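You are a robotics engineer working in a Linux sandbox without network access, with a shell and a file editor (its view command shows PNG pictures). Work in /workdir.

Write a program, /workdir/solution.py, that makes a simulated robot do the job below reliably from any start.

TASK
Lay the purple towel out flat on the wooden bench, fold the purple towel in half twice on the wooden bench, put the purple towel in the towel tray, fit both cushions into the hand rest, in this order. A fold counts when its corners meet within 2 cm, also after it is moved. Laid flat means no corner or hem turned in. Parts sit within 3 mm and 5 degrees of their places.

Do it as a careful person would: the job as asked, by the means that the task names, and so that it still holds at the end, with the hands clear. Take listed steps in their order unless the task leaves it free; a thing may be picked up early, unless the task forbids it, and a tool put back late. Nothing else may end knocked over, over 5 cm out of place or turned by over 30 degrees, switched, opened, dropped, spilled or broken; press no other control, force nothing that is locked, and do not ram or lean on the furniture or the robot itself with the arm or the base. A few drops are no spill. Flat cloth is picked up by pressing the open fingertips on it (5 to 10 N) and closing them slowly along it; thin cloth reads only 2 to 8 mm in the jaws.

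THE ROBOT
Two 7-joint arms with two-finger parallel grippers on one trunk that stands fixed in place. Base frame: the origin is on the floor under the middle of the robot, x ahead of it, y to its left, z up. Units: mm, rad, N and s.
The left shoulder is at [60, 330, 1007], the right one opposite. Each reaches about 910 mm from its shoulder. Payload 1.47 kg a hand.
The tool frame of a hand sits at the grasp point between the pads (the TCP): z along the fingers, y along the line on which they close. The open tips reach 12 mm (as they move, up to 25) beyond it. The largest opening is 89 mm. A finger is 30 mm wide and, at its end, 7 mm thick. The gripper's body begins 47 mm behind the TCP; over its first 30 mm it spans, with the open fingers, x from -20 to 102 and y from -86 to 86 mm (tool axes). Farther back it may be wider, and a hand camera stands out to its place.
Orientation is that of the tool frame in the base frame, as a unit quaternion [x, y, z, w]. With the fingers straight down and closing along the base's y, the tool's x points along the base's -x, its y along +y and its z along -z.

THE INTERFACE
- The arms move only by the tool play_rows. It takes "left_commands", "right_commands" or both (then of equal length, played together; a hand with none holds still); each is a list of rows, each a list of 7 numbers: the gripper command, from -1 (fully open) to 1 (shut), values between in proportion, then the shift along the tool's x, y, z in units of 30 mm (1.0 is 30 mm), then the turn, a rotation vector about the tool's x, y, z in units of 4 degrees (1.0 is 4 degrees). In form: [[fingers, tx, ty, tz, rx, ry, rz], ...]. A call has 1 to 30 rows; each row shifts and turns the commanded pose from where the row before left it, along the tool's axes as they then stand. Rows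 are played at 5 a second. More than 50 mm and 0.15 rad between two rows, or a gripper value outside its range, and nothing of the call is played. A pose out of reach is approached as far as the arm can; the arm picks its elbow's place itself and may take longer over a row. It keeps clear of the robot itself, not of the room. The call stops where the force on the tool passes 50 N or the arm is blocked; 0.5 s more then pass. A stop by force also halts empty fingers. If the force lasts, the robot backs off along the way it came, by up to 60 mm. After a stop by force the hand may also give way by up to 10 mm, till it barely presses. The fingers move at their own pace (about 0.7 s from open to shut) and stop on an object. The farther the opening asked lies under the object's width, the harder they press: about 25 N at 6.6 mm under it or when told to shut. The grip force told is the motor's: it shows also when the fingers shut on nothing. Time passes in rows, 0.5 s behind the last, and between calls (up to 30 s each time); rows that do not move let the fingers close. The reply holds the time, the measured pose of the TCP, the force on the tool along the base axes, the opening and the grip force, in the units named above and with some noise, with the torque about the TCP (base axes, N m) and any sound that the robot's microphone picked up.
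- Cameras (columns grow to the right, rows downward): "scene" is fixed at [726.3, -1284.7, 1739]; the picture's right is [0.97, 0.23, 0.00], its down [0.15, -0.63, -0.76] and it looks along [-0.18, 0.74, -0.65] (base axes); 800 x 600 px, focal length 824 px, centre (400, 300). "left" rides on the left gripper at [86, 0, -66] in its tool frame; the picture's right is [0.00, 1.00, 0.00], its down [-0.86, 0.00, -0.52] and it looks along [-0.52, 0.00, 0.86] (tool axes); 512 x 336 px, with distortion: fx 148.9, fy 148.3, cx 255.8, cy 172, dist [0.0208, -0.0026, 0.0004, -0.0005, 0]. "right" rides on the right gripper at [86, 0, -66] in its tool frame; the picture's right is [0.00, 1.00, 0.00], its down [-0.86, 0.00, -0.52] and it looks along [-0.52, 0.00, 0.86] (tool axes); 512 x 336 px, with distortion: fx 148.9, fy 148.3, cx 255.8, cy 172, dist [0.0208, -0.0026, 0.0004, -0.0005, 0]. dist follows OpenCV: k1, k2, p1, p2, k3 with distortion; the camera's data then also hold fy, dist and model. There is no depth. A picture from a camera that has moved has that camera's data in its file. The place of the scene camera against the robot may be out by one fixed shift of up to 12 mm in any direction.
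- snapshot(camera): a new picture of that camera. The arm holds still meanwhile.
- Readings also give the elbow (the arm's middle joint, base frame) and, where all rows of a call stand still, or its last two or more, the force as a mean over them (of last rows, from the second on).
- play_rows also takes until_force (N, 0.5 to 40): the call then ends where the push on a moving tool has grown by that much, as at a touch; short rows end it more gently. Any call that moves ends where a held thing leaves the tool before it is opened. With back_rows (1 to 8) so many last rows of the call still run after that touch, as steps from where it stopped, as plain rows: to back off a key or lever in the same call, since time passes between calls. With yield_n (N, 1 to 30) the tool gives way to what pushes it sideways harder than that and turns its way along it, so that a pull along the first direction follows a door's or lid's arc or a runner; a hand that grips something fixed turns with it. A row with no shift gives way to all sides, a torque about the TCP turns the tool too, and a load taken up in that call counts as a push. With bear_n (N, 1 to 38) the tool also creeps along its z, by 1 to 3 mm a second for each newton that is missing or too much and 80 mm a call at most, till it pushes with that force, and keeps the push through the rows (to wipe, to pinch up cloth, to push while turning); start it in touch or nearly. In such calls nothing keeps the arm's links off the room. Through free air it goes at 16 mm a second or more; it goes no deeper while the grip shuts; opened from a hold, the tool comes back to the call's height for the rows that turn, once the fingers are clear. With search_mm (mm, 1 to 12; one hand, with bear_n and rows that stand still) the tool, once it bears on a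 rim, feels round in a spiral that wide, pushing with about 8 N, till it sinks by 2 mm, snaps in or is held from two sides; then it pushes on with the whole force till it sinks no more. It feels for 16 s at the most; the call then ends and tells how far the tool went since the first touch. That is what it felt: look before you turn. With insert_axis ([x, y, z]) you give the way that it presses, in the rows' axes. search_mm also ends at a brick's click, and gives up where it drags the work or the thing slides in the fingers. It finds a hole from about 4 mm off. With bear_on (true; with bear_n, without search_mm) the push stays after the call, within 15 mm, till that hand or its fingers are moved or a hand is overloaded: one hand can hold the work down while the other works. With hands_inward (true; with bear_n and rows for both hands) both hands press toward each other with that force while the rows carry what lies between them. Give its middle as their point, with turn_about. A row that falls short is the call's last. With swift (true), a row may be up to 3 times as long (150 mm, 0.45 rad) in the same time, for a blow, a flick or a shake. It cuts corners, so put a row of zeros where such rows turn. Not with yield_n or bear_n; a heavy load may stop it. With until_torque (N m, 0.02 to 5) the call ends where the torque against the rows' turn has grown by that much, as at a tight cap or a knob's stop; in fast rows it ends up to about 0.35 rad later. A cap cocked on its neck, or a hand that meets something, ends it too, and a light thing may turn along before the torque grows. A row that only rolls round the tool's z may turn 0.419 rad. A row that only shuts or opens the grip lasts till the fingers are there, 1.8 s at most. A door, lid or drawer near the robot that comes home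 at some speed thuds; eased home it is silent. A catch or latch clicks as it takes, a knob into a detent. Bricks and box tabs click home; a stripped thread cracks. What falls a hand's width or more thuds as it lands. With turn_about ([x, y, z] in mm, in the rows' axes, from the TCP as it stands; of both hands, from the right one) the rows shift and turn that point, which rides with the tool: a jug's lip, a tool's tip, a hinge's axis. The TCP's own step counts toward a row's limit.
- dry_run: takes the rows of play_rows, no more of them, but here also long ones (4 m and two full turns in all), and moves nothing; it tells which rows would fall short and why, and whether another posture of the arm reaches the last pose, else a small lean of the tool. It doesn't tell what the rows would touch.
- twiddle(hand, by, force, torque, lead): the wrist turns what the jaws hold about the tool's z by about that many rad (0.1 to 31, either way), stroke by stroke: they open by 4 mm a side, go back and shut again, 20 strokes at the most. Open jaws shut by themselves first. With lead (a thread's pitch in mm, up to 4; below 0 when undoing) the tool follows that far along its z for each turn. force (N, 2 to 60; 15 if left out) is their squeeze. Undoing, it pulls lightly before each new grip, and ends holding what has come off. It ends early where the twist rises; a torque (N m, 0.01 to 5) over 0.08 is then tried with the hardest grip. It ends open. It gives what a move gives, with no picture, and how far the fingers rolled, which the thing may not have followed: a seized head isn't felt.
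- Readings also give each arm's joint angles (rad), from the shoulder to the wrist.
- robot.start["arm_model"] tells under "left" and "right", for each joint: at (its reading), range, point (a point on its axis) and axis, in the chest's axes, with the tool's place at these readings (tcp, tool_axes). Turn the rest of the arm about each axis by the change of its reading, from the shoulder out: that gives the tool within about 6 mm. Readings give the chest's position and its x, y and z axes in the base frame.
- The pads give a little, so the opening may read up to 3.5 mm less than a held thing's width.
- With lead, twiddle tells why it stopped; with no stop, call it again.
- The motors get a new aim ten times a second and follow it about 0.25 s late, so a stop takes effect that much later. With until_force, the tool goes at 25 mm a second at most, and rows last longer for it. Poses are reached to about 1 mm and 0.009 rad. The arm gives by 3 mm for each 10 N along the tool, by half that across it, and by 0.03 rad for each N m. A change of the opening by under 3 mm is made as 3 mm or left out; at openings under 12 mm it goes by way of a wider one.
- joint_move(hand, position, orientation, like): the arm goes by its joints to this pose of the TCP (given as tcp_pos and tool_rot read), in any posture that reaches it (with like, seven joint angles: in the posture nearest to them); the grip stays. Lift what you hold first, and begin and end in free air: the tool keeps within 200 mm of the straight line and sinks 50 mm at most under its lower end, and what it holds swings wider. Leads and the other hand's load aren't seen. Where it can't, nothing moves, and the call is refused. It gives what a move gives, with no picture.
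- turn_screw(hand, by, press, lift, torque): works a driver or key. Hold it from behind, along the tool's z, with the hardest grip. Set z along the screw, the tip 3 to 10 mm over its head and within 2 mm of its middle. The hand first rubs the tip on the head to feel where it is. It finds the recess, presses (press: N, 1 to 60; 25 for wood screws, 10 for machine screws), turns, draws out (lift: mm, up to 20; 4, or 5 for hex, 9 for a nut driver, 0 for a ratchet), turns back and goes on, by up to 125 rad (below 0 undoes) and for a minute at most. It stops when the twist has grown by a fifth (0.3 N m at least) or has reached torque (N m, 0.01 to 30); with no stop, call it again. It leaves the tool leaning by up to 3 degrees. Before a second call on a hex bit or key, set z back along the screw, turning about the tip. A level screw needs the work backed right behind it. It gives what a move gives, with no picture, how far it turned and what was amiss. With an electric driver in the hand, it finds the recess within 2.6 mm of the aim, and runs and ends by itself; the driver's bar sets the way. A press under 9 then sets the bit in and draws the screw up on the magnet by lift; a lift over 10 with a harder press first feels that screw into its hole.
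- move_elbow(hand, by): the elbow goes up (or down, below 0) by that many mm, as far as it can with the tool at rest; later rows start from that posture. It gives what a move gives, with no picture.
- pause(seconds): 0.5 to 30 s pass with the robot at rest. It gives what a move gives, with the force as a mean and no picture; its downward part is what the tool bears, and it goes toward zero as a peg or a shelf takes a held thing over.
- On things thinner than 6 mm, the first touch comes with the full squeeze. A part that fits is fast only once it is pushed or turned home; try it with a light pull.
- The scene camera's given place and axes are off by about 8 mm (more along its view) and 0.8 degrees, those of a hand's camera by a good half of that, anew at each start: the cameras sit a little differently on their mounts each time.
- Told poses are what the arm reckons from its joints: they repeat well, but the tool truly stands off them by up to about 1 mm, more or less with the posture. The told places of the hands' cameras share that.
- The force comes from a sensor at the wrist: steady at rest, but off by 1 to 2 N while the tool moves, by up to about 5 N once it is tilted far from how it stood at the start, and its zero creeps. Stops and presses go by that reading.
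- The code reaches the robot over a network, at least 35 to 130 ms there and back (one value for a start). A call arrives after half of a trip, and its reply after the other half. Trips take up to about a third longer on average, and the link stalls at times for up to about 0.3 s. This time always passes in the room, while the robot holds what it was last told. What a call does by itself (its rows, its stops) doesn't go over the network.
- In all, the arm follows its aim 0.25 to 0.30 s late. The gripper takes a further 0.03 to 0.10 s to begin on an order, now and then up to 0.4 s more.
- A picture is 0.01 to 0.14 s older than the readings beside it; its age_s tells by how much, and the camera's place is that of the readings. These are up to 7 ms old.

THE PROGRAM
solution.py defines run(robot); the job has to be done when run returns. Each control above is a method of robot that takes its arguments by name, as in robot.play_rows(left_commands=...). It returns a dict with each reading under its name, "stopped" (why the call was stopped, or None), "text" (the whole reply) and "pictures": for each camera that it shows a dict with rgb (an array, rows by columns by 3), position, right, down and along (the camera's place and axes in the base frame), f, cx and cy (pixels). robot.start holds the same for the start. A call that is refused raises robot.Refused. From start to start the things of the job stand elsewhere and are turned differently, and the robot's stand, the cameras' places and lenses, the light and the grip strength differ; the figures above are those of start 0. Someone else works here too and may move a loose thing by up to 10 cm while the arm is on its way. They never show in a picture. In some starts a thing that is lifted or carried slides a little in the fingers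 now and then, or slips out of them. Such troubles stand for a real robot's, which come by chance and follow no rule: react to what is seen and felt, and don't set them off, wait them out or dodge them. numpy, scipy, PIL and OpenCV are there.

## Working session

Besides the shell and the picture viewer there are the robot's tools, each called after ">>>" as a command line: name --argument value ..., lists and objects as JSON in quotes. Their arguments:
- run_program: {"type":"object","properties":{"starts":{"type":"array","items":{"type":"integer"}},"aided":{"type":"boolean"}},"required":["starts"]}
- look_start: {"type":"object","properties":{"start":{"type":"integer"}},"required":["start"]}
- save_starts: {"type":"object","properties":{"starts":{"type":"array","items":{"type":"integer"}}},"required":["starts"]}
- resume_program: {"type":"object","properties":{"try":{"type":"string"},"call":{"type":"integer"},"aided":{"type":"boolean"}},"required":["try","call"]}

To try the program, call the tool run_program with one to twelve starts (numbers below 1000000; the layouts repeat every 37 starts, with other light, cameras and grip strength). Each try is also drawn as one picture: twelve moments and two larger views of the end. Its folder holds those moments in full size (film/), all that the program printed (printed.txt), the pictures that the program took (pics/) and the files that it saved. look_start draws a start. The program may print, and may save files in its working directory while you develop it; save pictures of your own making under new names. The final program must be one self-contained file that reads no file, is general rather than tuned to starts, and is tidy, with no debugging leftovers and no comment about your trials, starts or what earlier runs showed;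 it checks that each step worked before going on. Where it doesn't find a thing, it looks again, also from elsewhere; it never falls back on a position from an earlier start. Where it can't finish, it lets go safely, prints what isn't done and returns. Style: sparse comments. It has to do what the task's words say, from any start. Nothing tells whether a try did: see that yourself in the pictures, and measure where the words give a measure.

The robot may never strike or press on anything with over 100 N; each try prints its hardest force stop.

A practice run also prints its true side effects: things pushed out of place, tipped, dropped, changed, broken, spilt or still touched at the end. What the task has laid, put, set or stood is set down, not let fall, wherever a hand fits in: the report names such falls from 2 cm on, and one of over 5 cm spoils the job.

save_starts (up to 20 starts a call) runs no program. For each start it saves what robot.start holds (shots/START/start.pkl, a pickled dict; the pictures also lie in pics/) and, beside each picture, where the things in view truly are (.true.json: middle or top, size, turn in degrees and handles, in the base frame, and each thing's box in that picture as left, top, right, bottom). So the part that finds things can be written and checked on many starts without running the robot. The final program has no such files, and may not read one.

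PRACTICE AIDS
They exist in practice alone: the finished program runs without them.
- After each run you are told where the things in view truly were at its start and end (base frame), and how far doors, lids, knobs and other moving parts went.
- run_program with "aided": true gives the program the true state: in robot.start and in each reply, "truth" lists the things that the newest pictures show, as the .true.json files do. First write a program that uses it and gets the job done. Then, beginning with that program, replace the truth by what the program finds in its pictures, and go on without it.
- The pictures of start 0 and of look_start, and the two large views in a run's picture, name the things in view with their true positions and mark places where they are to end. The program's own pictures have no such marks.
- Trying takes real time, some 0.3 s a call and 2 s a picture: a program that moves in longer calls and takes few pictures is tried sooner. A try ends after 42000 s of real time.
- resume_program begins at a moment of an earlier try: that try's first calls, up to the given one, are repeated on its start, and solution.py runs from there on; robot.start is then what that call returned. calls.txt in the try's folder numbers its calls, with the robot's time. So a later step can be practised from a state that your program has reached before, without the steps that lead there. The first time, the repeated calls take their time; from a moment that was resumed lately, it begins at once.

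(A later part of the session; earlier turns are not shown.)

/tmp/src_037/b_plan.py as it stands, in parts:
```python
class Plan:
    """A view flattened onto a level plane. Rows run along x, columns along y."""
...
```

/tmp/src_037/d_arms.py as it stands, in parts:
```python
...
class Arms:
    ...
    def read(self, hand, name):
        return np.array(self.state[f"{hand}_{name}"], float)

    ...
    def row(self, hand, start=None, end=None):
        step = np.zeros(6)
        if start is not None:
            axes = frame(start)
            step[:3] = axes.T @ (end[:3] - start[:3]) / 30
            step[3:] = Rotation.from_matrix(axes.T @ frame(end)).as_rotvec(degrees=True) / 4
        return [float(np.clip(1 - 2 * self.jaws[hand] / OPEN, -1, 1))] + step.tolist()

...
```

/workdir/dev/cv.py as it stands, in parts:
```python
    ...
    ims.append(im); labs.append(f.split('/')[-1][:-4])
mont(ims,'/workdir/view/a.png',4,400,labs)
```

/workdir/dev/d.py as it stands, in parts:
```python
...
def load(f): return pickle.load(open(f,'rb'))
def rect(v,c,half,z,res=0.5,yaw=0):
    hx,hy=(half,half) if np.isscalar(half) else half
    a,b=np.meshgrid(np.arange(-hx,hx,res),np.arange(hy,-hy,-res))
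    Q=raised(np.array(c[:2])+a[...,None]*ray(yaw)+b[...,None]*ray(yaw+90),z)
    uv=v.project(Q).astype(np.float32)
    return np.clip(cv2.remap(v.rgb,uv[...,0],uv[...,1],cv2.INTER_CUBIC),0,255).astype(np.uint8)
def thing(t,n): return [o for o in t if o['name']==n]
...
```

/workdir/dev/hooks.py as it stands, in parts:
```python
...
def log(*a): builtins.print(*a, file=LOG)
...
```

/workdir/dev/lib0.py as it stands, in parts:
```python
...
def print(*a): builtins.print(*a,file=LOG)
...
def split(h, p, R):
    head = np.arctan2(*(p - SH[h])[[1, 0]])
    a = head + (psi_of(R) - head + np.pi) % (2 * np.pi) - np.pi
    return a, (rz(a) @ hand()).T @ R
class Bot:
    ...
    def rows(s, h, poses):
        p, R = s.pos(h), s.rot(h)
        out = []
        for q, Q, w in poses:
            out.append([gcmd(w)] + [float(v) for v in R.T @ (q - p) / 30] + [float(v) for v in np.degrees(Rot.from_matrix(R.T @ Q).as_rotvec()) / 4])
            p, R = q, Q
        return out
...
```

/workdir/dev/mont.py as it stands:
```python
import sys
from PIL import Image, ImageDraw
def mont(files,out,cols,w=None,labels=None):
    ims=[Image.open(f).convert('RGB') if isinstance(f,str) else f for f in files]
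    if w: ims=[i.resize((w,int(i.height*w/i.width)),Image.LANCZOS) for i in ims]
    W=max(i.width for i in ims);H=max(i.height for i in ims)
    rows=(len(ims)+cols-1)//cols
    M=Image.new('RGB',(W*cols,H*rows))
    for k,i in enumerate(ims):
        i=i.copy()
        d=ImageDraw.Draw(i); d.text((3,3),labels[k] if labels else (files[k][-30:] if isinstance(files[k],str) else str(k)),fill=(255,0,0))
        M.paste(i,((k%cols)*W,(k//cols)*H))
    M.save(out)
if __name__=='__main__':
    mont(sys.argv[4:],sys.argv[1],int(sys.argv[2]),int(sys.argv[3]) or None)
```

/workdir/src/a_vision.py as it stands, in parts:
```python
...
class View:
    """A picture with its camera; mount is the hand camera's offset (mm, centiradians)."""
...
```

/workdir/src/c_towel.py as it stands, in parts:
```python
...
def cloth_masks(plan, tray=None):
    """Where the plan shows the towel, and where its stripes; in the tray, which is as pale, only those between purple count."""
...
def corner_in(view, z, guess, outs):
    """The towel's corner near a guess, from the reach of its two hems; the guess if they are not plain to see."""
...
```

>>> run_program --starts '[0,3,6,10,15,17,26,28,33,54,63,71]' --aided true

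```text
start 0: the program ran to its end; ended at 525 s after 267 calls; force stops 0; side effects: none; picture: runs/041_start0/film.png
truly, at the start (base frame, mm): purple towel middle [491.0, 141.0, 762.0], its own corners [[407.0, 194.0, 743.0], [494.0, 86.0, 743.0], [607.0, 109.0, 743.0], [438.0, 219.0, 755.0]], 26% lying open; wooden bench top [730.0, -145.0, 740.0], turned 90.0 degrees; mani tray top [500.0, -501.0, 744.0], turned -94.0 degrees; hand rest middle [845.0, -401.0, 769.0], turned -79.0 degrees; cushion middle [708.0, -434.0, 756.0], turned -70.0 degrees; cushion middle [711.0, -568.0, 756.0], turned -34.0 degrees; towel tray middle [500.0, -501.0, 751.0], turned -94.0 degrees
truly, at the end (base frame, mm): purple towel middle [498.0, -491.0, 758.0], its own corners [[403.0, -431.0, 752.0], [401.0, -430.0, 766.0], [411.0, -437.0, 768.0], [408.0, -431.0, 747.0]], 24% lying open; wooden bench top [730.0, -145.0, 740.0], turned 90.0 degrees; mani tray top [500.0, -501.0, 744.0], turned -94.0 degrees; hand rest middle [845.0, -401.0, 769.0], turned -79.0 degrees; cushion middle [708.0, -434.0, 756.0], turned -70.0 degrees; cushion middle [711.0, -568.0, 756.0], turned -34.0 degrees; towel tray middle [500.0, -501.0, 751.0], turned -94.0 degrees

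start 3: the program ran to its end; ended at 559 s after 292 calls; force stops 0; side effects: none; picture: runs/041_start3/film.png
truly, at the start (base frame, mm): purple towel middle [473.0, 315.0, 763.0], its own corners [[389.0, 372.0, 743.0], [473.0, 262.0, 743.0], [588.0, 283.0, 743.0], [430.0, 395.0, 749.0]], 25% lying open; wooden bench top [630.0, -45.0, 740.0], turned 90.0 degrees; mani tray top [404.0, -390.0, 744.0], turned -93.0 degrees; hand rest middle [698.0, -374.0, 769.0], turned -96.0 degrees; cushion middle [597.0, -315.0, 756.0], turned -84.0 degrees; cushion middle [589.0, -460.0, 756.0], turned -90.0 degrees; towel tray middle [404.0, -390.0, 751.0], turned -93.0 degrees
truly, at the end (base frame, mm): purple towel middle [494.0, 38.0, 757.0], its own corners [[481.0, 127.0, 748.0], [456.0, 56.0, 743.0], [479.0, 146.0, 757.0], [457.0, 93.0, 749.0]], 26% lying open; wooden bench top [630.0, -45.0, 740.0], turned 90.0 degrees; mani tray top [404.0, -390.0, 744.0], turned -93.0 degrees; hand rest middle [698.0, -374.0, 769.0], turned -96.0 degrees; cushion middle [597.0, -315.0, 756.0], turned -84.0 degrees; cushion middle [589.0, -460.0, 756.0], turned -90.0 degrees; towel tray middle [404.0, -390.0, 751.0], turned -93.0 degrees
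Stopped (time): the towel is not folded twice and in its tray, and the cushions are not both in the hand rest.

start 6: the program ran to its end; ended at 574 s after 294 calls; force stops 0; side effects: none; picture: runs/041_start6/film.png
truly, at the start (base frame, mm): purple towel middle [505.0, 283.0, 761.0], its own corners [[425.0, 347.0, 743.0], [492.0, 228.0, 743.0], [610.0, 222.0, 743.0], [519.0, 432.0, 743.0]], 29% lying open; wooden bench top [730.0, -95.0, 740.0], turned 90.0 degrees; mani tray top [504.0, -473.0, 744.0], turned -92.0 degrees; hand rest middle [846.0, -408.0, 769.0], turned 37.0 degrees; cushion middle [692.0, -368.0, 756.0], turned -80.0 degrees; cushion middle [693.0, -515.0, 756.0], turned -84.0 degrees; towel tray middle [504.0, -473.0, 751.0], turned -92.0 degrees
truly, at the end (base frame, mm): purple towel middle [502.0, 7.0, 752.0], its own corners [[452.0, 177.0, 743.0], [413.0, -51.0, 747.0], [418.0, -108.0, 743.0], [518.0, 140.0, 748.0]], 47% lying open; wooden bench top [730.0, -95.0, 740.0], turned 90.0 degrees; mani tray top [504.0, -473.0, 744.0], turned -92.0 degrees; hand rest middle [846.0, -408.0, 769.0], turned 37.0 degrees; cushion middle [692.0, -368.0, 756.0], turned -80.0 degrees; cushion middle [693.0, -515.0, 756.0], turned -84.0 degrees; towel tray middle [504.0, -473.0, 751.0], turned -92.0 degrees
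Stopped (time): the towel is not folded twice and in its tray, and the cushions are not both in the hand rest.

start 10: the program ran to its end; ended at 571 s after 302 calls; force stops 0; side effects: none; picture: runs/041_start10/film.png
truly, at the start (base frame, mm): purple towel middle [433.0, 198.0, 763.0], its own corners [[352.0, 258.0, 743.0], [432.0, 145.0, 743.0], [546.0, 176.0, 746.0], [390.0, 277.0, 750.0]], 25% lying open; wooden bench top [680.0, -145.0, 740.0], turned 90.0 degrees; mani tray top [466.0, -504.0, 744.0], turned -90.0 degrees; hand rest middle [757.0, -530.0, 769.0], turned -100.0 degrees; cushion middle [653.0, -440.0, 756.0], turned -87.0 degrees; cushion middle [655.0, -569.0, 756.0], turned -87.0 degrees; towel tray middle [466.0, -504.0, 751.0], turned -90.0 degrees
truly, at the end (base frame, mm): purple towel middle [619.0, 21.0, 745.0], its own corners [[604.0, 249.0, 763.0], [631.0, -122.0, 748.0], [643.0, -210.0, 745.0], [424.0, 117.0, 748.0]], 71% lying open; wooden bench top [680.0, -145.0, 740.0], turned 90.0 degrees; mani tray top [466.0, -505.0, 744.0], turned -90.0 degrees; hand rest middle [757.0, -530.0, 769.0], turned -100.0 degrees; cushion middle [653.0, -440.0, 756.0], turned -87.0 degrees; cushion middle [655.0, -569.0, 756.0], turned -87.0 degrees; towel tray middle [466.0, -505.0, 751.0], turned -90.0 degrees
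Stopped (time): the towel is not folded twice and in its tray, and the cushions are not both in the hand rest.

start 15: the program ran to its end; ended at 573 s after 272 calls; force stops 0; side effects: none; picture: runs/041_start15/film.png
truly, at the start (base frame, mm): purple towel middle [414.0, 284.0, 762.0], its own corners [[361.0, 370.0, 743.0], [388.0, 232.0, 743.0], [500.0, 198.0, 743.0], [403.0, 375.0, 752.0]], 25% lying open; wooden bench top [630.0, -145.0, 740.0], turned 90.0 degrees; mani tray top [387.0, -527.0, 744.0], turned -91.0 degrees; hand rest middle [746.0, -396.0, 769.0], turned 129.0 degrees; cushion middle [586.0, -427.0, 756.0], turned -103.0 degrees; cushion middle [630.0, -599.0, 756.0], turned -65.0 degrees; towel tray middle [387.0, -527.0, 751.0], turned -91.0 degrees
truly, at the end (base frame, mm): purple towel middle [453.0, 25.0, 751.0], its own corners [[338.0, 134.0, 749.0], [473.0, -184.0, 771.0], [403.0, 63.0, 767.0], [487.0, 185.0, 743.0]], 50% lying open; wooden bench top [630.0, -145.0, 740.0], turned 90.0 degrees; mani tray top [387.0, -527.0, 744.0], turned -91.0 degrees; hand rest middle [746.0, -396.0, 769.0], turned 129.0 degrees; cushion middle [586.0, -427.0, 756.0], turned -103.0 degrees; cushion middle [630.0, -599.0, 756.0], turned -65.0 degrees; towel tray middle [387.0, -527.0, 751.0], turned -91.0 degrees
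Stopped (time): the towel is not folded twice and in its tray, and the cushions are not both in the hand rest.

start 17: the program ran to its end; ended at 577 s after 304 calls; force stops 0; side effects: none; picture: runs/041_start17/film.png
truly, at the start (base frame, mm): purple towel middle [458.0, 207.0, 762.0], its own corners [[377.0, 268.0, 743.0], [456.0, 155.0, 743.0], [568.0, 192.0, 743.0], [422.0, 286.0, 756.0]], 25% lying open; wooden bench top [630.0, -145.0, 740.0], turned 90.0 degrees; mani tray top [407.0, -512.0, 744.0], turned -95.0 degrees; hand rest middle [740.0, -446.0, 769.0], turned -137.0 degrees; cushion middle [595.0, -430.0, 756.0], turned -90.0 degrees; cushion middle [595.0, -550.0, 756.0], turned -90.0 degrees; towel tray middle [407.0, -512.0, 751.0], turned -95.0 degrees
truly, at the end (base frame, mm): purple towel middle [626.0, 14.0, 750.0], its own corners [[552.0, 185.0, 743.0], [577.0, -174.0, 744.0], [573.0, -138.0, 753.0], [570.0, 117.0, 743.0]], 43% lying open; wooden bench top [630.0, -145.0, 740.0], turned 90.0 degrees; mani tray top [408.0, -512.0, 744.0], turned -95.0 degrees; hand rest middle [740.0, -446.0, 769.0], turned -137.0 degrees; cushion middle [595.0, -430.0, 756.0], turned -90.0 degrees; cushion middle [595.0, -550.0, 756.0], turned -90.0 degrees; towel tray middle [408.0, -512.0, 751.0], turned -95.0 degrees
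Stopped (time): the towel is not folded twice and in its tray, and the cushions are not both in the hand rest.

start 26: the program ran to its end; ended at 562 s after 271 calls; force stops 0; side effects: none; picture: runs/041_start26/film.png
truly, at the start (base frame, mm): purple towel middle [491.0, 193.0, 762.0], its own corners [[408.0, 249.0, 743.0], [491.0, 139.0, 743.0], [605.0, 165.0, 744.0], [443.0, 269.0, 759.0]], 25% lying open; wooden bench top [680.0, -145.0, 740.0], turned 90.0 degrees; mani tray top [452.0, -517.0, 744.0], turned -91.0 degrees; hand rest middle [769.0, -447.0, 769.0], turned -94.0 degrees; cushion middle [644.0, -380.0, 756.0], turned 89.0 degrees; cushion middle [664.0, -575.0, 756.0], turned -77.0 degrees; towel tray middle [452.0, -517.0, 751.0], turned -91.0 degrees
truly, at the end (base frame, mm): purple towel middle [486.0, -80.0, 752.0], its own corners [[424.0, -175.0, 748.0], [428.0, -178.0, 765.0], [424.0, -165.0, 772.0], [424.0, -172.0, 743.0]], 26% lying open; wooden bench top [680.0, -145.0, 740.0], turned 90.0 degrees; mani tray top [452.0, -517.0, 744.0], turned -91.0 degrees; hand rest middle [769.0, -447.0, 769.0], turned -94.0 degrees; cushion middle [644.0, -380.0, 756.0], turned 89.0 degrees; cushion middle [664.0, -575.0, 756.0], turned -77.0 degrees; towel tray middle [452.0, -517.0, 751.0], turned -91.0 degrees
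Stopped (time): the towel is not folded twice and in its tray, and the cushions are not both in the hand rest.

start 28: the program ran to its end; ended at 577 s after 287 calls; force stops 0; side effects: none; picture: runs/041_start28/film.png
truly, at the start (base frame, mm): purple towel middle [476.0, 199.0, 762.0], its own corners [[392.0, 253.0, 743.0], [479.0, 146.0, 743.0], [592.0, 173.0, 744.0], [424.0, 276.0, 750.0]], 25% lying open; wooden bench top [630.0, -145.0, 740.0], turned 90.0 degrees; mani tray top [378.0, -513.0, 744.0], turned -93.0 degrees; hand rest middle [742.0, -401.0, 769.0], turned -107.0 degrees; cushion middle [599.0, -429.0, 756.0], turned -105.0 degrees; cushion middle [610.0, -576.0, 756.0], turned -52.0 degrees; towel tray middle [378.0, -513.0, 751.0], turned -93.0 degrees
truly, at the end (base frame, mm): purple towel middle [377.0, -511.0, 759.0], its own corners [[292.0, -435.0, 747.0], [300.0, -444.0, 764.0], [277.0, -444.0, 759.0], [296.0, -447.0, 752.0]], 27% lying open; wooden bench top [630.0, -145.0, 740.0], turned 90.0 degrees; mani tray top [378.0, -513.0, 744.0], turned -93.0 degrees; hand rest middle [742.0, -401.0, 769.0], turned -107.0 degrees; cushion middle [599.0, -429.0, 756.0], turned -105.0 degrees; cushion middle [610.0, -576.0, 756.0], turned -52.0 degrees; towel tray middle [378.0, -513.0, 751.0], turned -93.0 degrees
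Stopped (time): the towel is not folded twice and in its tray, and the cushions are not both in the hand rest.

start 33: the program ran to its end; ended at 392 s after 219 calls; force stops 0; side effects: none; picture: runs/041_start33/film.png
truly, at the start (base frame, mm): purple towel middle [500.0, 375.0, 762.0], its own corners [[429.0, 444.0, 743.0], [489.0, 320.0, 743.0], [604.0, 308.0, 743.0], [468.0, 460.0, 748.0]], 26% lying open; wooden bench top [730.0, 5.0, 740.0], turned 90.0 degrees; mani tray top [506.0, -354.0, 744.0], turned -92.0 degrees; hand rest middle [838.0, -376.0, 769.0], turned 74.0 degrees; cushion middle [725.0, -272.0, 756.0], turned -95.0 degrees; cushion middle [719.0, -387.0, 756.0], turned -82.0 degrees; towel tray middle [506.0, -354.0, 751.0], turned -92.0 degrees
truly, at the end (base frame, mm): purple towel middle [507.0, -356.0, 758.0], its own corners [[431.0, -283.0, 747.0], [431.0, -281.0, 771.0], [418.0, -277.0, 761.0], [427.0, -282.0, 755.0]], 25% lying open; wooden bench top [730.0, 5.0, 740.0], turned 90.0 degrees; mani tray top [506.0, -354.0, 744.0], turned -92.0 degrees; hand rest middle [838.0, -376.0, 769.0], turned 74.0 degrees; cushion middle [725.0, -272.0, 756.0], turned -95.0 degrees; cushion middle [719.0, -387.0, 756.0], turned -82.0 degrees; towel tray middle [506.0, -354.0, 751.0], turned -92.0 degrees

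start 54: the program ran to its end; ended at 585 s after 264 calls; force stops 0; side effects: none; picture: runs/041_start54/film.png
truly, at the start (base frame, mm): purple towel middle [458.0, 207.0, 762.0], its own corners [[377.0, 268.0, 743.0], [456.0, 155.0, 743.0], [568.0, 192.0, 743.0], [422.0, 286.0, 756.0]], 25% lying open; wooden bench top [630.0, -145.0, 740.0], turned 90.0 degrees; mani tray top [407.0, -512.0, 744.0], turned -95.0 degrees; hand rest middle [740.0, -446.0, 769.0], turned -137.0 degrees; cushion middle [595.0, -430.0, 756.0], turned -90.0 degrees; cushion middle [595.0, -550.0, 756.0], turned -90.0 degrees; towel tray middle [407.0, -512.0, 751.0], turned -95.0 degrees
truly, at the end (base frame, mm): purple towel middle [592.0, 35.0, 743.0], its own corners [[824.0, -32.0, 748.0], [451.0, -158.0, 744.0], [359.0, 103.0, 744.0], [730.0, 211.0, 761.0]], 100% lying open; wooden bench top [630.0, -145.0, 740.0], turned 90.0 degrees; mani tray top [407.0, -512.0, 744.0], turned -95.0 degrees; hand rest middle [740.0, -446.0, 769.0], turned -137.0 degrees; cushion middle [595.0, -430.0, 756.0], turned -90.0 degrees; cushion middle [595.0, -550.0, 756.0], turned -90.0 degrees; towel tray middle [407.0, -512.0, 751.0], turned -95.0 degrees
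Stopped (time): the towel is not folded twice and in its tray, and the cushions are not both in the hand rest.

start 63: the program ran to its end; ended at 510 s after 269 calls; force stops 0; side effects: none; picture: runs/041_start63/film.png
truly, at the start (base frame, mm): purple towel middle [491.0, 193.0, 762.0], its own corners [[408.0, 249.0, 743.0], [491.0, 139.0, 743.0], [605.0, 165.0, 744.0], [443.0, 268.0, 759.0]], 25% lying open; wooden bench top [680.0, -145.0, 740.0], turned 90.0 degrees; mani tray top [452.0, -517.0, 744.0], turned -91.0 degrees; hand rest middle [769.0, -447.0, 769.0], turned -94.0 degrees; cushion middle [644.0, -380.0, 756.0], turned 89.0 degrees; cushion middle [664.0, -575.0, 756.0], turned -77.0 degrees; towel tray middle [452.0, -517.0, 751.0], turned -91.0 degrees
truly, at the end (base frame, mm): purple towel middle [449.0, -517.0, 759.0], its own corners [[355.0, -454.0, 751.0], [352.0, -451.0, 760.0], [365.0, -454.0, 769.0], [362.0, -449.0, 747.0]], 25% lying open; wooden bench top [680.0, -145.0, 740.0], turned 90.0 degrees; mani tray top [452.0, -517.0, 744.0], turned -91.0 degrees; hand rest middle [769.0, -447.0, 769.0], turned -94.0 degrees; cushion middle [644.0, -380.0, 756.0], turned 89.0 degrees; cushion middle [664.0, -575.0, 756.0], turned -77.0 degrees; towel tray middle [452.0, -517.0, 751.0], turned -91.0 degrees

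start 71: the program ran to its end; ended at 582 s after 296 calls; force stops 0; side effects: none; picture: runs/041_start71/film.png
truly, at the start (base frame, mm): purple towel middle [449.0, 349.0, 762.0], its own corners [[384.0, 421.0, 743.0], [432.0, 295.0, 743.0], [554.0, 284.0, 746.0], [462.0, 498.0, 743.0]], 28% lying open; wooden bench top [730.0, 5.0, 740.0], turned 90.0 degrees; mani tray top [485.0, -363.0, 744.0], turned -87.0 degrees; hand rest middle [838.0, -241.0, 769.0], turned 43.0 degrees; cushion middle [681.0, -250.0, 756.0], turned -109.0 degrees; cushion middle [713.0, -420.0, 756.0], turned -83.0 degrees; towel tray middle [485.0, -363.0, 751.0], turned -87.0 degrees
truly, at the end (base frame, mm): purple towel middle [480.0, -362.0, 759.0], its own corners [[399.0, -302.0, 769.0], [388.0, -301.0, 747.0], [385.0, -304.0, 756.0], [384.0, -302.0, 767.0]], 24% lying open; wooden bench top [730.0, 5.0, 740.0], turned 90.0 degrees; mani tray top [485.0, -363.0, 744.0], turned -87.0 degrees; hand rest middle [838.0, -241.0, 769.0], turned 43.0 degrees; cushion middle [681.0, -250.0, 756.0], turned -109.0 degrees; cushion middle [713.0, -420.0, 756.0], turned -83.0 degrees; towel tray middle [485.0, -363.0, 751.0], turned -87.0 degrees
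```

```bash
cd /workdir; python3 dev/ca.py 041; python3 dev/cb.py - 041 | head -3; python3 dev/f1.py 041 | tail -1
```

```text
 0 None None      | 10   7,  0  10,  3  -0,  2 | 13   7,  0  10,  3  -2, -1 | 19  -0, -6   2, -4 -17, -3 |  [22. 1.5] 14.8 13.6 13.3
 0 None None      | 13   4,  2   7,  4  -5, -0 | 16   4,  2   7,  5  -8, -1 | 12   5, -1   7, -1  -4, -5 |  [13. 6.] 15.6 13.9 13.6
 3 None None      | 13   1,  3   7, -3  -5, -8 | 14   1,  3   8, -3  -5, -7 | 21   2,  4   8, -1 -13,  4 |  [23. 0.] 20.4 15.1 15.1
 3 None None      | 10   3, -2   8, -1  -2, -2 | 12   3, -2   9, -1  -3, -3 | 48  -3,-34  -1,-35 -10,-46 |  [ 0. 32.5] 14.8 10.9 10.9
 6 None None      | 11   3, -3   7,  3  -2, -4 | 11   4, -4   8,  2  -2, -3 | 23   5, -4   8,  1 -15,  5 |  [23.5 0. ] 18.4 14.0 14.0
 6 None None      | 20  -0,  5  20,  2   3, -3 | 20  -0,  6  20,  3   2, -1 | 27   3,  3  21,  3  -5,  6 |  [27.5 0. ] 20.4 13.6 13.6
10 None None      | 13   6,  0  11, -1   0, -7 | 15   6, -1  11, -1  -4, -0 | 17   4,  0   6,  3 -11,  8 |  [15.5 0.5] 14.4 13.7 13.7
10 None None      | 16  10, -2  15, -5   0, -8 | 24   9, -2  15, -5  -8,-12 | 33   5,-14  12,-20 -21,-25 |  [30. 29.5] 12.7 11.2 11.2
15 None None      | 15  -0,  6   7,  4  -7, -0 | 16  -0,  6   8,  3  -7, -1 | 16   2,  3   3,  4 -12,  1 |  [17. 7.] 17.6 14.0 14.0
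17 None None      | 13   8,  4  13,  3   3, -1 | 13   8,  4  13,  3   4,  2 | 12   7,  2  11,  1   0, -4 |  [0. 8.] 20.2 14.4 14.0
28 None None      | 12  -1,  3   8,  4  -4,  6 | 16  -1,  3   7,  4  -9,  8 | 21   1,  3   7,  4 -13, 10 |  [19.5 0.5] 17.3 13.1 13.1
28 None None      | 22   0,  0  22, -1   6, -4 | 22   0,  0  22, -1   6, -1 | 23  -7,-10  12,-13 -10, -6 |  [23.5 8.5] 15.4 13.1 13.1
33 None None      | 16   5,  1  15,  4   2, -2 | 16   5,  1  15,  5   3, -1 | 14   4,  0  14,  4   0,  2 |  [13.5 2.5] 18.0 15.2 15.2
54 None None      | 16   6,  0  16,  2   7, -2 | 16   7, -0  16,  2   7, -2 | 21  -3, -7  10, -5 -11, -2 |  [23. 3.5] 14.5 13.6 13.1
63 None None      | 10   5,  1   7,  7  -1,  9 | 12   5,  0   6,  7  -6,  5 | 19  -1, -5   3, -1 -16,  1 |  [18. 0.5] 14.4 13.2 13.2
63 None None      | 16   7,  0  13, -1  -3, -4 | 16   7,  0  12,  3  -4, -0 | 13   6, -6  10, -4  -4, -4 |  [13.5 3.5] 17.6 14.4 14.4
71 None None      | 12   5,  2  12,  1   0, -2 | 18   4,  2  11,  3  -7,  3 | 15   7, -1  11, -2  -4,  0 |  [14. 4.] 18.5 13.7 13.3
71 None None      | 14   2,  1  11,  2  -3, -0 | 13   2,  2  11,  4  -2,  4 | 15   2, -4   4, -2 -11,  2 |  [16. 2.5] 18.1 14.8 14.4
2-1, 3-2, 4-3 (u,v), width
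       0         18 [  3.9   1.2   7.7   0.3 -12.2  -3.2   0. ] [3.1 2.3 5.2 3.  2.6 2.4 0. ]
       down      18 [  3.8   1.3   7.7   0.2 -12.6  -3.6  82.5] [3.2 2.4 5.2 3.1 2.6 2.6 0.2]
[ 3.200e+00 -7.400e+00  1.000e-01 -3.800e+00  3.945e+02  3.909e+02] [3.7 4.2 2.6 2.8 2.5 2.6]
```

```bash
cd /workdir && cat > dev/ops.py <<'E'
import sys,glob,re,ast,numpy as np
for r in sys.argv[1:]:
  for f in sorted(glob.glob('/workdir/runs/%s_start*/log.txt'%r),key=lambda f:int(f.split('start')[1].split('/')[0])):
    L=open(f).read().split('\n'); out=[]; light=''
    for i,l in enumerate(L):
        m=re.search(r'look v(\d+) area ([\d.]+)',l)
        if m: out.append('v%s:%s'%(m.group(1),m.group(2)[-2:] if m.group(2)[0]=='0' else '100'))
        elif l.startswith('* drag'): out.append('d'+l[7])
        elif l.startswith('* spread'):
            n=l.split()[-2]; out.append({'400.0':'L','280.0':'S','488.0':'X'}[n]+('f' if l.endswith('True') else '')+('h' if ', 17)' in l else ''))
        elif l.startswith('* force 2'): out[-1]+='~'
        elif ' shut t=' in l and ' T [[' in L[i+1] and out and out[-1][0] in 'dLSX':
            nxt=next(x for x in L[i+2:] if re.match(r'\[\d+\] \w+ t=',x))
            if ' opened t=' in nxt: out[-1]+='!'
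        elif l.startswith('* spoilt'): out.append('SPOILT%s\n     '%l[-1])
        elif l.startswith('* lean'): out.append('F')
        elif l.startswith('V '): out.append('C')
    print(f.split('start')[1].split('/')[0],' '.join(out))
E
python3 dev/ops.py 041
```

```text
0 v01:26 dl v02:42 Lh v03:89 Lf v04:100 F v05:50 F v06:25 C v07:22 SPOILT2
      v08:24 dr~ v09:26 dl~ v10:58 X~ v11:62 Sf v12:93 Lf v13:100 F v14:50 F v15:25 C v16:23
3 v01:26 dl v02:55 Lh v03:72 dl v04:57 X v05:61 Lf v06:100 F v07:50 F v08:25 C v09:23 SPOILT2
      v10:25 dr~ v11:32 dl~ v12:39 Lf~ v13:69 Lf v14:100 F v15:50 F v16:26 C v17:25 SPOILT2
      v18:27 dr~
6 v01:29 dl v02:55 S v03:96 Lf v04:100 F v05:51 F v06:25 C v07:22 SPOILT2
      v08:23 dr~ v09:24 dl~! v10:24 dl v11:39 dl~ v12:69 Lh v13:71 Lf v14:100 F v15:51 F v16:26 C v17:23 SPOILT2
      v18:24 dr~ v19:45 dl~
10 v01:26 dl v02:57 S v03:96 Lf v04:100 F v05:50 F v06:25 C v07:22 SPOILT2
      v08:24 dr~ v09:44 dl~ v10:68 Lh v11:98 Lf v12:100 F v13:51 F v14:25 C v15:26 SPOILT2
      v16:28 dr~ v17:25 dl~ v18:36 X~
15 v01:27 dl v02:58 S v03:97 Lf v04:100 Lf v05:36 dl v06:56 Lf v07:82 Lf v08:100 F v09:51 F v10:25 C v11:24 SPOILT2
      v12:25 dr~ v13:32 dl~ v14:54 Lfh~ v15:70 Lh v16:74 Lfh v17:94 Lf
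17 v01:26 dl v02:54 S v03:95 Lf v04:100 Lf v05:100 F v06:50 F v07:25 C v08:22 SPOILT2
      v09:23 dr~ v10:35 dl~ v11:45 X~ v12:51 Lf~ v13:99 F v14:50 F SPOILT1
      v15:28 dr~ v16:36 dl~! v17:36 dl v18:44 Lh~
26 v01:26 dl v02:51 S v03:95 Lf v04:100 F v05:50 F SPOILT1
      v06:28 dl~ v07:44 Lh~ v08:47 Lh~ v09:46 Lh~ v10:47 dl~ v11:37 X~ v12:61 Lf v13:86 Lf v14:100 F v15:50 F
28 v01:26 dl v02:50 S v03:96 Lfh v04:98 L v05:99 F v06:50 F v07:26 C v08:23 SPOILT2
      v09:24 dr~ v10:36 dl~ v11:61 L v12:100 L v13:100 Lf v14:100 F v15:50 F v16:26 C v17:25 SPOILT2
     
33 v01:27 dl v02:51 Lh v03:88 Lf v04:100 F v05:51 F SPOILT1
      v06:28 dl~ v07:46 Lfh~ v08:73 L v09:100 F v10:51 F v11:25 C v12:24
54 v01:26 dl v02:55 S v03:96 Lf v04:88 L v05:100 F v06:50 F v07:26 C v08:23 SPOILT2
      v09:25 dr~ v10:25 dl~ v11:37 dl~ v12:41 dl~ v13:34 dl~ v14:50 dl~ v15:54 dl~ v16:40 dl~ v17:68 X v18:60 Sf
63 v01:26 dl v02:50 S v03:93 Lf v04:100 F v05:50 F v06:26 C v07:21 SPOILT2
      v08:22 dr~ v09:45 dl~ v10:62 X v11:61 Sf v12:96 Lf v13:100 F v14:50 F v15:25 C v16:23
71 v01:28 dl v02:56 S v03:96 Lf v04:99 Lf v05:100 F v06:50 F v07:25 C v08:22 SPOILT2
      v09:23 dr~ v10:32 dl~ v11:45 dl~! v12:45 dl v13:49 X~ v14:59 Lf v15:99 F v16:50 F v17:26 C v18:22
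```

```bash
cd /workdir && cat > dev/cd.py <<'E'
import sys,glob,re,ast,numpy as np
def ray(a): return np.array([np.cos(np.radians(a)),np.sin(np.radians(a))])
for r in sys.argv[1:]:
  for f in sorted(glob.glob('/workdir/runs/%s_start*/log.txt'%r),key=lambda f:int(f.split('start')[1].split('/')[0])):
    L=open(f).read().split('\n'); s=f.split('start')[1].split('/')[0]
    T=lambda i: np.array(ast.literal_eval(re.search(r'T (\[\[.*\]\])',L[i]).group(1)),float)
    for i,l in enumerate(L):
        if not l.startswith('V '): continue
        j=max(k for k in range(i) if ' T [[' in L[k]); C=T(j)
        a=int(np.argmin(C[:,2])); o=[a,3-a,(3-a)^1,a^1]; t0=None; rows=[]
        def add(tag,C,ang,w=0):
            B=np.array([ray(ang),ray(ang-90)]); Q=C[o,:2]@B.T
            rows.append([*(Q[1]-Q[0]),*(Q[2]-Q[1]),*(Q[3]-Q[2]),w])
        add('0',C,-90); info=''
        for k in range(i+1,len(L)):
            m=re.match(r'\[\d+\] (\w+) .* r \[([^\]]*)\].* F\[([^\]]*)\] w([\d.]+)',L[k])
            if L[k].startswith(('* inside','V ')): break
            if not m or ' T [[' not in L[k+1]: continue
            p=[float(x) for x in m.group(2).split()]; t=p[3]; t0=t if t0 is None else t0
            if m.group(1)=='down': info='fromstack %3.0f %3.0f F%s'%(p[1]-C[:,1].mean(),p[0]-C[:,0].mean(),m.group(3).split()[2])
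            if m.group(1) not in('opened',): add(m.group(1),T(k+1),-90+(t-t0+(10 if abs(t-t0)>45 else 0)),float(m.group(4)))
        R=np.array(rows); fm=lambda c:' '.join('%3.0f'%x for x in c)
        print('%2s'%s,'u43',fm(R[:,4]),'| u32',fm(R[[0,2,3,5,-1],2]),'| v21',fm(R[[0,2,3,4,5,-1],1]),'| w',fm(R[[2,3],6]),info,'z',(C[o,2]-740).astype(int))
E
python3 dev/cd.py 041 029
```

```text
 0 u43 -10 -10 -12 -14 -14 -21 -21 -19 | u32   3   3   3   6   2 | v21   0   0   1  -0  -1  -6 | w  15  14 fromstack  60 113 F4.5 z [ 3 12 19 22]
 0 u43 -12 -13 -15 -11 -11 -16 -11 -10 | u32   3   3   2   5   2 | v21   2   2   3   3  -0  -0 | w  16  14 fromstack  62 113 F4.8 z [ 3  8 23 28]
 3 u43 -12 -12 -13 -16 -16 -23 -22 -21 | u32   6   7   6   7   6 | v21   3   3   3   5   5   4 | w  20  15 fromstack  50 120 F4.1 z [ 4 10 18 36]
 3 u43 -10 -11 -12 -11 -10  -9  -9  -8 | u32   5   6   3   6   3 | v21  -2  -2  -2  -8 -26 -34 | w  15  11 fromstack  76 105 F2.9 z [ 3  8 21 25]
 6 u43  -9  -9 -10 -22 -19 -23 -23 -23 | u32   4   4   3   8   3 | v21  -3  -4  -3  -1   0  -3 | w  18  14 fromstack  52 117 F3.2 z [ 3 12 19 30]
 6 u43 -17 -17 -18 -24 -20 -22 -28 -27 | u32  20  20  18  20  18 | v21   5   6   5   7   4   3 | w  20  14 fromstack  47 119 F3.9 z [ 3  8 15 36]
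10 u43 -11 -11 -15 -16 -16 -18 -18 -17 | u32   5   5   4   4   1 | v21   0  -1   0   3   2   1 | w  14  14 fromstack  64 110 F3.6 z [ 4 11 20 31]
10 u43 -15 -15 -23 -30 -30 -27 -33 -31 | u32   5   6   6   8   8 | v21  -2  -2  -4  -3 -13 -13 | w  13  11 fromstack  66 112 F4.4 z [ 3  7 21 23]
15 u43 -14 -14 -15 -14 -13 -16 -14 -14 | u32   7   8   5   5   1 | v21   6   6   6   7   3   3 | w  18  14 fromstack  63 113 F5. z [ 3  8 22 28]
17 u43 -10 -10  -9 -10 -10 -15 -10 -10 | u32   5   5   6   6   4 | v21   4   4   5   6   6   3 | w  20  14 fromstack  54 113 F4.4 z [ 3  8 24 29]
28 u43 -12 -13 -16 -22 -20 -21 -23 -21 | u32   9   8   7   9   6 | v21   3   3   5   7   5   3 | w  17  13 fromstack  56 116 F5.2 z [ 3  8 15 28]
28 u43 -16 -17 -16 -18 -14 -20 -25 -23 | u32  22  22  20  23  19 | v21   0   0   0  -2  -9 -11 | w  15  13 fromstack  65 107 F5.2 z [ 3  8 18 28]
33 u43 -13 -14 -12  -9  -9 -14 -16 -13 | u32  10  10   9  13   9 | v21   1   1   0   3   3   1 | w  18  15 fromstack  51 114 F3.3 z [ 3  9 15 34]
54 u43  -9  -9  -9 -14 -15 -22 -24 -21 | u32  10   9  10  13  12 | v21   0  -0  -0  -1  -3  -7 | w  14  14 fromstack  55 110 F2.7 z [ 3  9 13 29]
63 u43  -8  -9 -12 -14 -13 -19 -21 -19 | u32   2   1   2   5   3 | v21   1   0   1   0  -1  -5 | w  14  13 fromstack  56 113 F5.7 z [ 3  9 13 19]
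63 u43 -16 -17 -16 -15 -12 -15 -15 -13 | u32   6   5   6   7   3 | v21   0   0  -1   0  -4  -5 | w  18  14 fromstack  58 113 F5.4 z [ 3  8 15 31]
71 u43 -12 -13 -18 -15 -14 -17 -15 -15 | u32   7   7   5   5   4 | v21   2   2   2   3   1  -0 | w  18  14 fromstack  56 115 F3.7 z [ 3  9 17 27]
71 u43 -14 -13 -13 -16 -15 -16 -16 -15 | u32   9   9  10   8   1 | v21   1   2   2   3  -1  -3 | w  18  15 fromstack  73 104 F3.5 z [ 3 12 29 28]
 0 u43 -15 -15 -15 -15 -14 -14 -10 -10 | u32  11  10  10   5   5 | v21   7   7   8   8   4   3 | w  16  14 fromstack  61 115 F3.3 z [ 3  7 13 27]
 3 u43 -11 -11 -11 -13 -14 -15 -14 -14 | u32   6   6   9   7   5 | v21   1   2   1   2  -1   0 | w  20  15 fromstack  55 121 F5.1 z [ 3  9 15 28]
 6 u43 -12 -12 -13 -15 -20 -18 -19 -17 | u32   5   6   6   4   2 | v21  -3  -3  -2  -9 -12 -15 | w  16  14 fromstack  56 114 F3.4 z [ 3  8 16 29]
10 u43 -10 -10 -12 -13 -14 -16 -17 -17 | u32   7   7   8   7   7 | v21   1   1   0  -7 -15 -16 | w  17  14 fromstack  56 116 F4.2 z [ 3  8 19 29]
15 u43 -14 -15 -15 -17 -17 -20 -20 -19 | u32  14  14  14  15  14 | v21  -4  -3  -3  -2  -5 -10 | w  15  14 fromstack  64 109 F2.7 z [ 3  9 17 23]
17 u43 -11 -11 -12 -18 -17 -20 -19 -19 | u32   5   4   5   4   4 | v21   3   3   3   3   3   2 | w  14  13 fromstack  56 118 F4.6 z [ 3  9 14 23]
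26 u43 -14 -13 -13 -14 -15 -17 -19 -19 | u32   6   5   7   5   4 | v21  -5  -5  -5  -7 -11 -12 | w  14  13 fromstack  58 115 F3.1 z [ 3  9 17 28]
28 u43 -12 -13 -14 -15 -18 -22 -18 -17 | u32   8   9   9   3   3 | v21   1   0   0   2   4   3 | w  16  15 fromstack  48 110 F3.7 z [ 3  8 12 19]
31 u43 -14 -13 -14 -16 -15 -19 -17 -17 | u32   5   5   5   4   1 | v21   3   3   2   2   2   1 | w  14  13 fromstack  53 116 F4.2 z [ 4 11 17 24]
32 u43 -12 -12 -12 -18 -16 -18 -16 -17 | u32   5   5   7   6   3 | v21   2   2   2   4   2   0 | w  16  15 fromstack  54 110 F2.4 z [ 3 10 15 29]
33 u43 -12 -12 -12 -14 -12 -17 -18 -19 | u32   4   4   6   3   5 | v21   2   2   1   2  -4  -4 | w  18  15 fromstack  58 118 F2.9 z [ 3 10 14 28]
33 u43 -16 -16 -17 -19 -21 -22 -19 -20 | u32  16  16  17  14  13 | v21   3   3   2   5   7   8 | w  16  16 fromstack  55 105 F2.3 z [ 3  8 21 30]
```

```bash
cd /workdir && cat /tmp/v8.py | head -40; python3 /tmp/v8.py 041 | cut -c1-150; for s in 6 28; do grep -E -A1 'stripe|mate|shut t=.* l \[[^r]*$|drawn t=.* l \[[^r]*$' runs/041_start$s/log.txt | tail -16 | cut -c1-170; done
```

```text
exec(open('/workdir/dev/d.py').read())
np.set_printoptions(precision=0,legacy='1.25'); import re
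R={}
for r in sys.argv[1:]:
  for f in sorted(glob.glob('/workdir/runs/%s*/k*.pkl'%r)):
    p,t,m,corner,outs=load(f); v=View(p,m); layers=int(f[-6]); C=np.array(thing(t,'purple towel')[0]['own_corners'],float)
    S=C[np.argsort(norm(C[:,:2]-corner))[:layers]]; S=S[np.argsort(S[:,2])]; Q=S[:,:2]@outs.T
    R.setdefault(f[-6:-4],[]).append(re.sub(r'\[ +','[',re.sub(r' +',' ','%s %s %s'%(f.split('start')[1].split('/')[0],Q.max(0)-Q[-1],stagger_in(v,740+5*layers,corner,outs))).replace('.','')).ljust(20))
for k,L in R.items():
    print(k)
    for i in range(0,len(L),7): print('  ',*L[i:i+7])
2l
   0 [7 0] [0 0]        0 [9 0] [6 0]        10 [8 0] [0 0]       10 [12 0] [2 0]      15 [5 0] [2 0]       17 [10 0] [0 0]      17 [7 0] [4 0]      
   26 [12 0] [12 0]     26 [9 1] [6 2]       28 [6 0] [0 0]       28 [4 0] [3 0]       3 [5 0] [6 0]        3 [4 0] [6 1]        33 [7 0] [0 0]      
   33 [11 0] [11 0]     54 [9 0] [0 0]       6 [0 7] [0 0]        6 [6 0] [6 0]        63 [12 0] [12 5]     63 [8 0] [10 0]      71 [7 0] [0 0]      
   71 [8 0] [4 1]      
2r
   0 [0 1] [0 0]        0 [0 0] [0 0]        10 [0 2] [0 1]       10 [0 2] [0 2]       15 [1 0] [0 0]       17 [0 0] [0 0]       17 [0 1] [0 2]      
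   26 [0 2] [0 0]       26 [0 0] [0 0]       28 [2 0] [0 0]       28 [0 1] [0 0]       3 [0 0] [0 1]        3 [0 1] [0 1]        33 [0 2] [0 1]      
   33 [0 0] [0 0]       54 [0 1] [0 2]       6 [0 4] [0 2]        6 [1 0] [0 0]        63 [0 0] [0 0]       63 [0 0] [0 0]       71 [0 0] [0 0]      
   71 [0 1] [0 0]      
4l
   0 [10 1] [12 0]      0 [12 4] [12 0]      10 [11 7] [15 4]     10 [15 8] [16 2]     15 [14 6] [13 4]     17 [10 5] [10 9]     17 [19 8] [21 6]    
   26 [22 6] [22 2]     26 [13 0] [14 0]     28 [12 0] [13 0]     28 [16 4] [17 2]     3 [13 10] [14 0]     3 [10 2] [12 0]      33 [15 7] [21 0]    
   33 [13 6] [12 4]     54 [9 4] [12 1]      6 [10 7] [13 0]      6 [17 8] [15 4]      63 [8 0] [0 0]       63 [16 4] [13 1]     71 [12 4] [12 0]    
   71 [0 0] [16 2]     
4r
   0 [19 5] [22 2]      0 [10 6] [13 6]      10 [17 0] [16 0]     10 [31 29] [30 30]   15 [14 7] [17 6]     17 [11 6] [0 8]      28 [21 0] [20 0]    
   28 [23 9] [24 8]     3 [21 1] [23 0]      3 [6 47] [0 32]      33 [13 4] [14 2]     54 [21 3] [23 4]     6 [23 0] [24 0]      6 [27 0] [28 0]     
   63 [19 1] [18 0]     63 [13 5] [14 4]     71 [15 0] [14 4]     71 [15 2] [16 2]    
[214] drawn t=421.6 wall=3254 l [495.8 231.1 782.2  83.1  22.1  -2.6] sw5 F[-0.4 -1.4  0.2] w4.4 g25 r [ 441.6 -132.4  781.3  -95.3   22.    -2.1] sw0 F[-0.2  2.5  0.8] w
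--
[231] shut t=447.2 wall=3370 l [492.6 210.6 770.5  -6.3  -0.1  -1.9] sw1 F[1.  3.5 9.4] w12.0 g24
       T [[422, -136, 743], [469, 217, 746], [468, 214, 774], [417, -135, 748]] open 0.48 top 774
--
* stripe 90 61.17592181721838
* mate {'left': array([ 417.8, -145.6])} [array([ -1.4, -12.2])]
[235] down t=453.1 wall=3452 l [ 453.1 -124.5  781.1   -6.8    2.6   21.9] sw9 F[-0.3 -0.1  3. ] w12.0 g24
--
* stripe 90 63.64497646533037
* mate {'left': array([ 417.8, -145.6])} [array([-0.3, -2.5])]
[237] drawn t=454.0 wall=3466 l [ 453.3 -126.3  781.1   -6.8    2.6   22. ] sw9 F[-0.1  1.1  2. ] w12.0 g24
       T [[425, -134, 743], [431, -107, 759], [428, -124, 784], [420, -134, 748]] open 0.24 top 801
--
[288] shut t=557.2 wall=4199 l [401.8  42.6 773.5 -90.2   0.1   0.1] sw9 F[-0.4  0.4  2.3] w3.6 g25
       T [[478, -26, 743], [499, 126, 755], [434, 112, 747], [503, -173, 743]] open 0.44 top 784
[163] shut t=328.0 wall=2566 l [489.1  94.2 768.5 -15.5   0.1  -0.2] sw10 F[-0.3 -0.8  2.4] w5.1 g17
       T [[405, 32, 743], [466, -136, 743], [518, -38, 743], [493, 94, 746]] open 0.33 top 804
--
* mate {'left': array([425. , 231.6]), 'right': array([ 434.4, -161.5])} [array([ 1.9, -6.3]), array([-5.1, -5.4])]
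[231] down t=478.6 wall=3746 l [456.9 211.4 781.7  89.2  22.    0.2] sw5 F[-0.9 -1.3 -0.4] w4.5 g28 r [ 453.5 -155.   780.7  -89.1   22.2    0.3] sw2 F[-0.2 -1.1  0.2] w2
--
* mate {'left': array([429.3, 231.8]), 'right': array([ 434.5, -163.2])} [array([ 4. , -1.1]), array([ 0.2, -1.1])]
[234] drawn t=479.8 wall=3763 l [461.7 210.9 782.7  88.8  21.9  -0.5] sw6 F[-0.8 -1.1 -0.4] w4.5 g28 r [ 454.6 -155.4  781.9  -89.1   22.2    0.3] sw2 F[ 0.  -0.9 -0.3] w
--
[251] shut t=506.3 wall=3878 l [461.  186.9 771.9   0.7   0.8  -2.3] sw2 F[ 1.1 -1.8  9.3] w9.3 g27
       T [[430, -158, 743], [439, 189, 751], [434, 191, 762], [430, -158, 749]] open 0.48 top 771
--
* stripe 90 53.58101343657744
* mate {'left': array([ 431.7, -172.4])} [array([ 0., -2.])]
[255] drawn t=512.0 wall=3944 l [ 463.9 -136.1  780.7    0.7   -0.8   14.1] sw12 F[-1.1 -0.2  1.7] w9.0 g26
       T [[433, -161, 743], [441, -129, 761], [436, -130, 772], [433, -161, 749]] open 0.25 top 795
```

```bash
cd /workdir && cat > /tmp/v13.py <<'E'
exec(open('/workdir/dev/d.py').read())
np.set_printoptions(precision=0,legacy='1.25',suppress=True); ims=[]; out=[]
for r in sys.argv[1:]:
  for f in sorted(glob.glob('/workdir/runs/%s*/d*_2l.pkl'%r)):
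    p,t,m,guess,outs,goal=load(f); v=View(p,m); C=np.array(thing(t,'purple towel')[0]['own_corners'],float)
    S=C[np.argsort(C[:,2])[:2]]; true=(S[:,:2]@outs.T).max(0)
    got=corner_in(v,740+11,guess,outs); e0,e1=outs@guess-true,outs@got-true
    out.append(('%s %s %s %s'%(f.split('start')[1].replace('_2l.pkl',''),e0,e1,'=' if (got==guess).all() else '')).ljust(30))
    if e1[0]>8 and len(ims)<6:
        im=np.ascontiguousarray(rect(v,guess,70,751,0.35))
        for q,c in [(s,(0,255,0)) for s in S]+[(got,(255,0,0))]: cv2.circle(im,(int((q[0]-guess[0]+70)/.35),int((70-q[1]+guess[1])/.35)),3,c,-1)
        ims.append(im)
for i in range(0,len(out),5): print(*out[i:i+5])
if ims: Image.fromarray(np.hstack(ims[:4])).save('/workdir/view/a.png')
E
python3 /tmp/v13.py 041 037 036
```

```text
0/d089 [15.  6.] [  3. -11.]   0/d234 [10.  2.] [  3. -17.]   10/d094 [12.  0.] [  4. -18.]  10/d226 [ 7. -0.] [  0. -17.]  10/d228 [  1. -15.] [ -0. -27.] 
15/d152 [9. 3.] [ 2. -3.]      17/d108 [13.  1.] [-3. 11.]    17/d240 [10. -2.] [ 3. -4.]    17/d242 [  8. -10.] [ 3. -2.]  17/d244 [ 4. -4.] [3. 2.]     
26/d092 [18. -1.] [  1. -24.]  26/d094 [  4. -26.] [ 4. -7.]  26/d259 [6. 3.] [1. 0.]        28/d110 [14.  3.] [  4. -21.]  28/d254 [14. -2.] [14. -2.] = 
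3/d119 [11. -1.] [  1. -25.]   3/d246 [10. -2.] [  2. -18.]   33/d096 [18.  3.] [ 4. -9.]    33/d098 [  2. -11.] [4. 3.]    33/d182 [19.  4.] [ 4. -9.]   
54/d102 [19.  2.] [  5. -21.]  6/d089 [14.  1.] [  4. -15.]   6/d234 [15. -1.] [15. -1.] =   6/d236 [13.  1.] [13.  1.] =   63/d091 [14.  8.] [  1. -20.] 
63/d236 [9. 4.] [ -0. -15.]    71/d107 [8. 1.] [ -1. -28.]    71/d262 [10.  1.] [  3. -21.]  37/d091 [18. -1.] [  8. -24.]  42/d091 [19.  0.] [  4. -12.] 
42/d093 [  5. -11.] [6. 6.]    43/d093 [11.  3.] [  3. -10.]  45/d094 [14.  4.] [  1. -15.]  47/d097 [16.  3.] [  2. -16.]  47/d099 [  0. -16.] [0. 1.]   
52/d103 [16.  1.] [ 5. -6.]    54/d091 [12.  2.] [  2. -18.]  63/d094 [10.  0.] [ 3. -5.]    64/d089 [13.  3.] [  0. -15.]  65/d116 [ 8. -4.] [ -1. -21.] 
69/d091 [16.  1.] [  6. -21.]  71/d090 [13. -0.] [  4. -22.]  37/d089 [16.  3.] [ -1. -15.]  37/d091 [ -2. -16.] [-2. -5.]  40/d249 [7. 0.] [ 1. -7.]     
43/d092 [12.  2.] [ 2. -4.]    47/d096 [17.  0.] [  3. -22.]  52/d088 [12.  0.] [  1. -12.]  54/d091 [15. -2.] [  3. -17.]  54/d198 [13. -2.] [  1. -14.] 
54/d200 [  2. -16.] [ 2. -1.]  63/d100 [10.  1.] [  1. -18.]  64/d088 [9. 3.] [ -1. -25.]    65/d102 [14. -6.] [  2. -35.]  68/d107 [14. -0.] [  2. -25.] 
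69/d099 [11.  4.] [ 5. -6.]    71/d093 [7. 4.] [7. 4.] =      71/d095 [9. 5.] [-20.  28.]    71/d097 [-22.  24.] [-1.  1.] 
```

View /workdir/view/a.png

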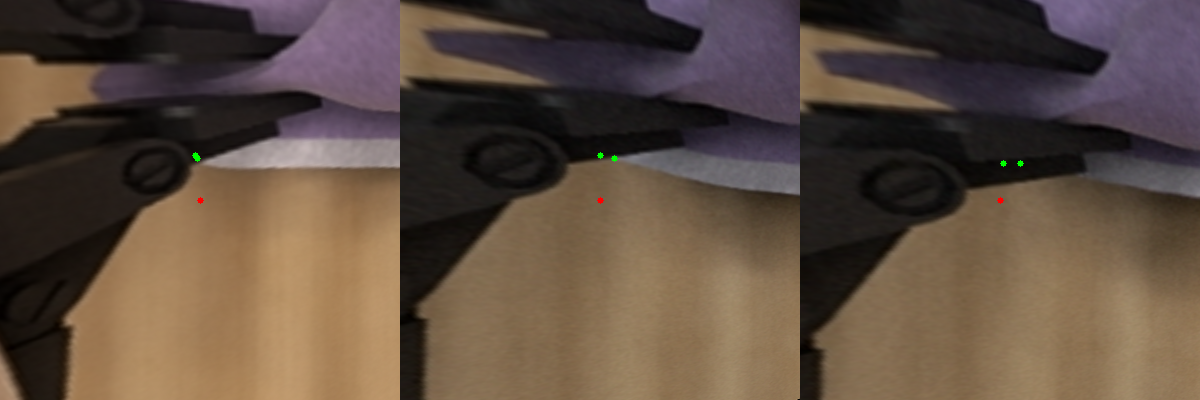

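```bash
cd /workdir && cat > /tmp/v14.py <<'E'
exec(open('/workdir/dev/d.py').read())
np.set_printoptions(precision=1,legacy='1.25',suppress=True); R=[]; seen=set()
for r in sys.argv[1:]:
  for f in sorted(glob.glob('/workdir/runs/%s*/d*_2l.pkl'%r)):
    p,t,m,guess,outs,goal=load(f); v=View(p,m); C=np.array(thing(t,'purple towel')[0]['own_corners'],float)
    S=C[np.argsort(C[:,2])[:2]]; true=(S[:,:2]@outs.T); 
    key=(f.split('/')[3],int(f[-10:-7])//1)
    if (key[0],key[1]-2) in seen or (key[0],key[1]-4) in seen: seen.add(key); continue
    seen.add(key)
    plan=Plan(v,guess-80,guess+80,751,0.5); off=(plan.xy[cloth_masks(plan)[0]]-guess)@outs.T; row=[]
    for lane in (30,36,42,50,60):
        band=off[(np.abs(off[:,1]+lane)<6)&(off[:,0]<35),0]
        row.append(np.sort(band)[-96]+.5+outs[0]@guess-true[:,0].mean() if len(band)>400 else np.nan)
    R.append(row+[outs[0]@guess-true[:,0].mean()])
R=np.array(R); print(len(R),np.isnan(R).sum(0),np.nanmean(R,0),np.nanstd(R,0),np.nanmin(R,0),np.nanmax(R,0))
E
python3 /tmp/v14.py 041 037 036 035
```

```text
59 [0 0 0 0 0 0] [ 4.7  4.9  5.3  6.   6.9 15.5] [4.3 4.4 4.6 5.  5.6 4.8] [-0.3 -0.6 -0.3 -0.4 -0.5  8. ] [23.2 23.2 23.6 23.6 24.  33.2]
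```

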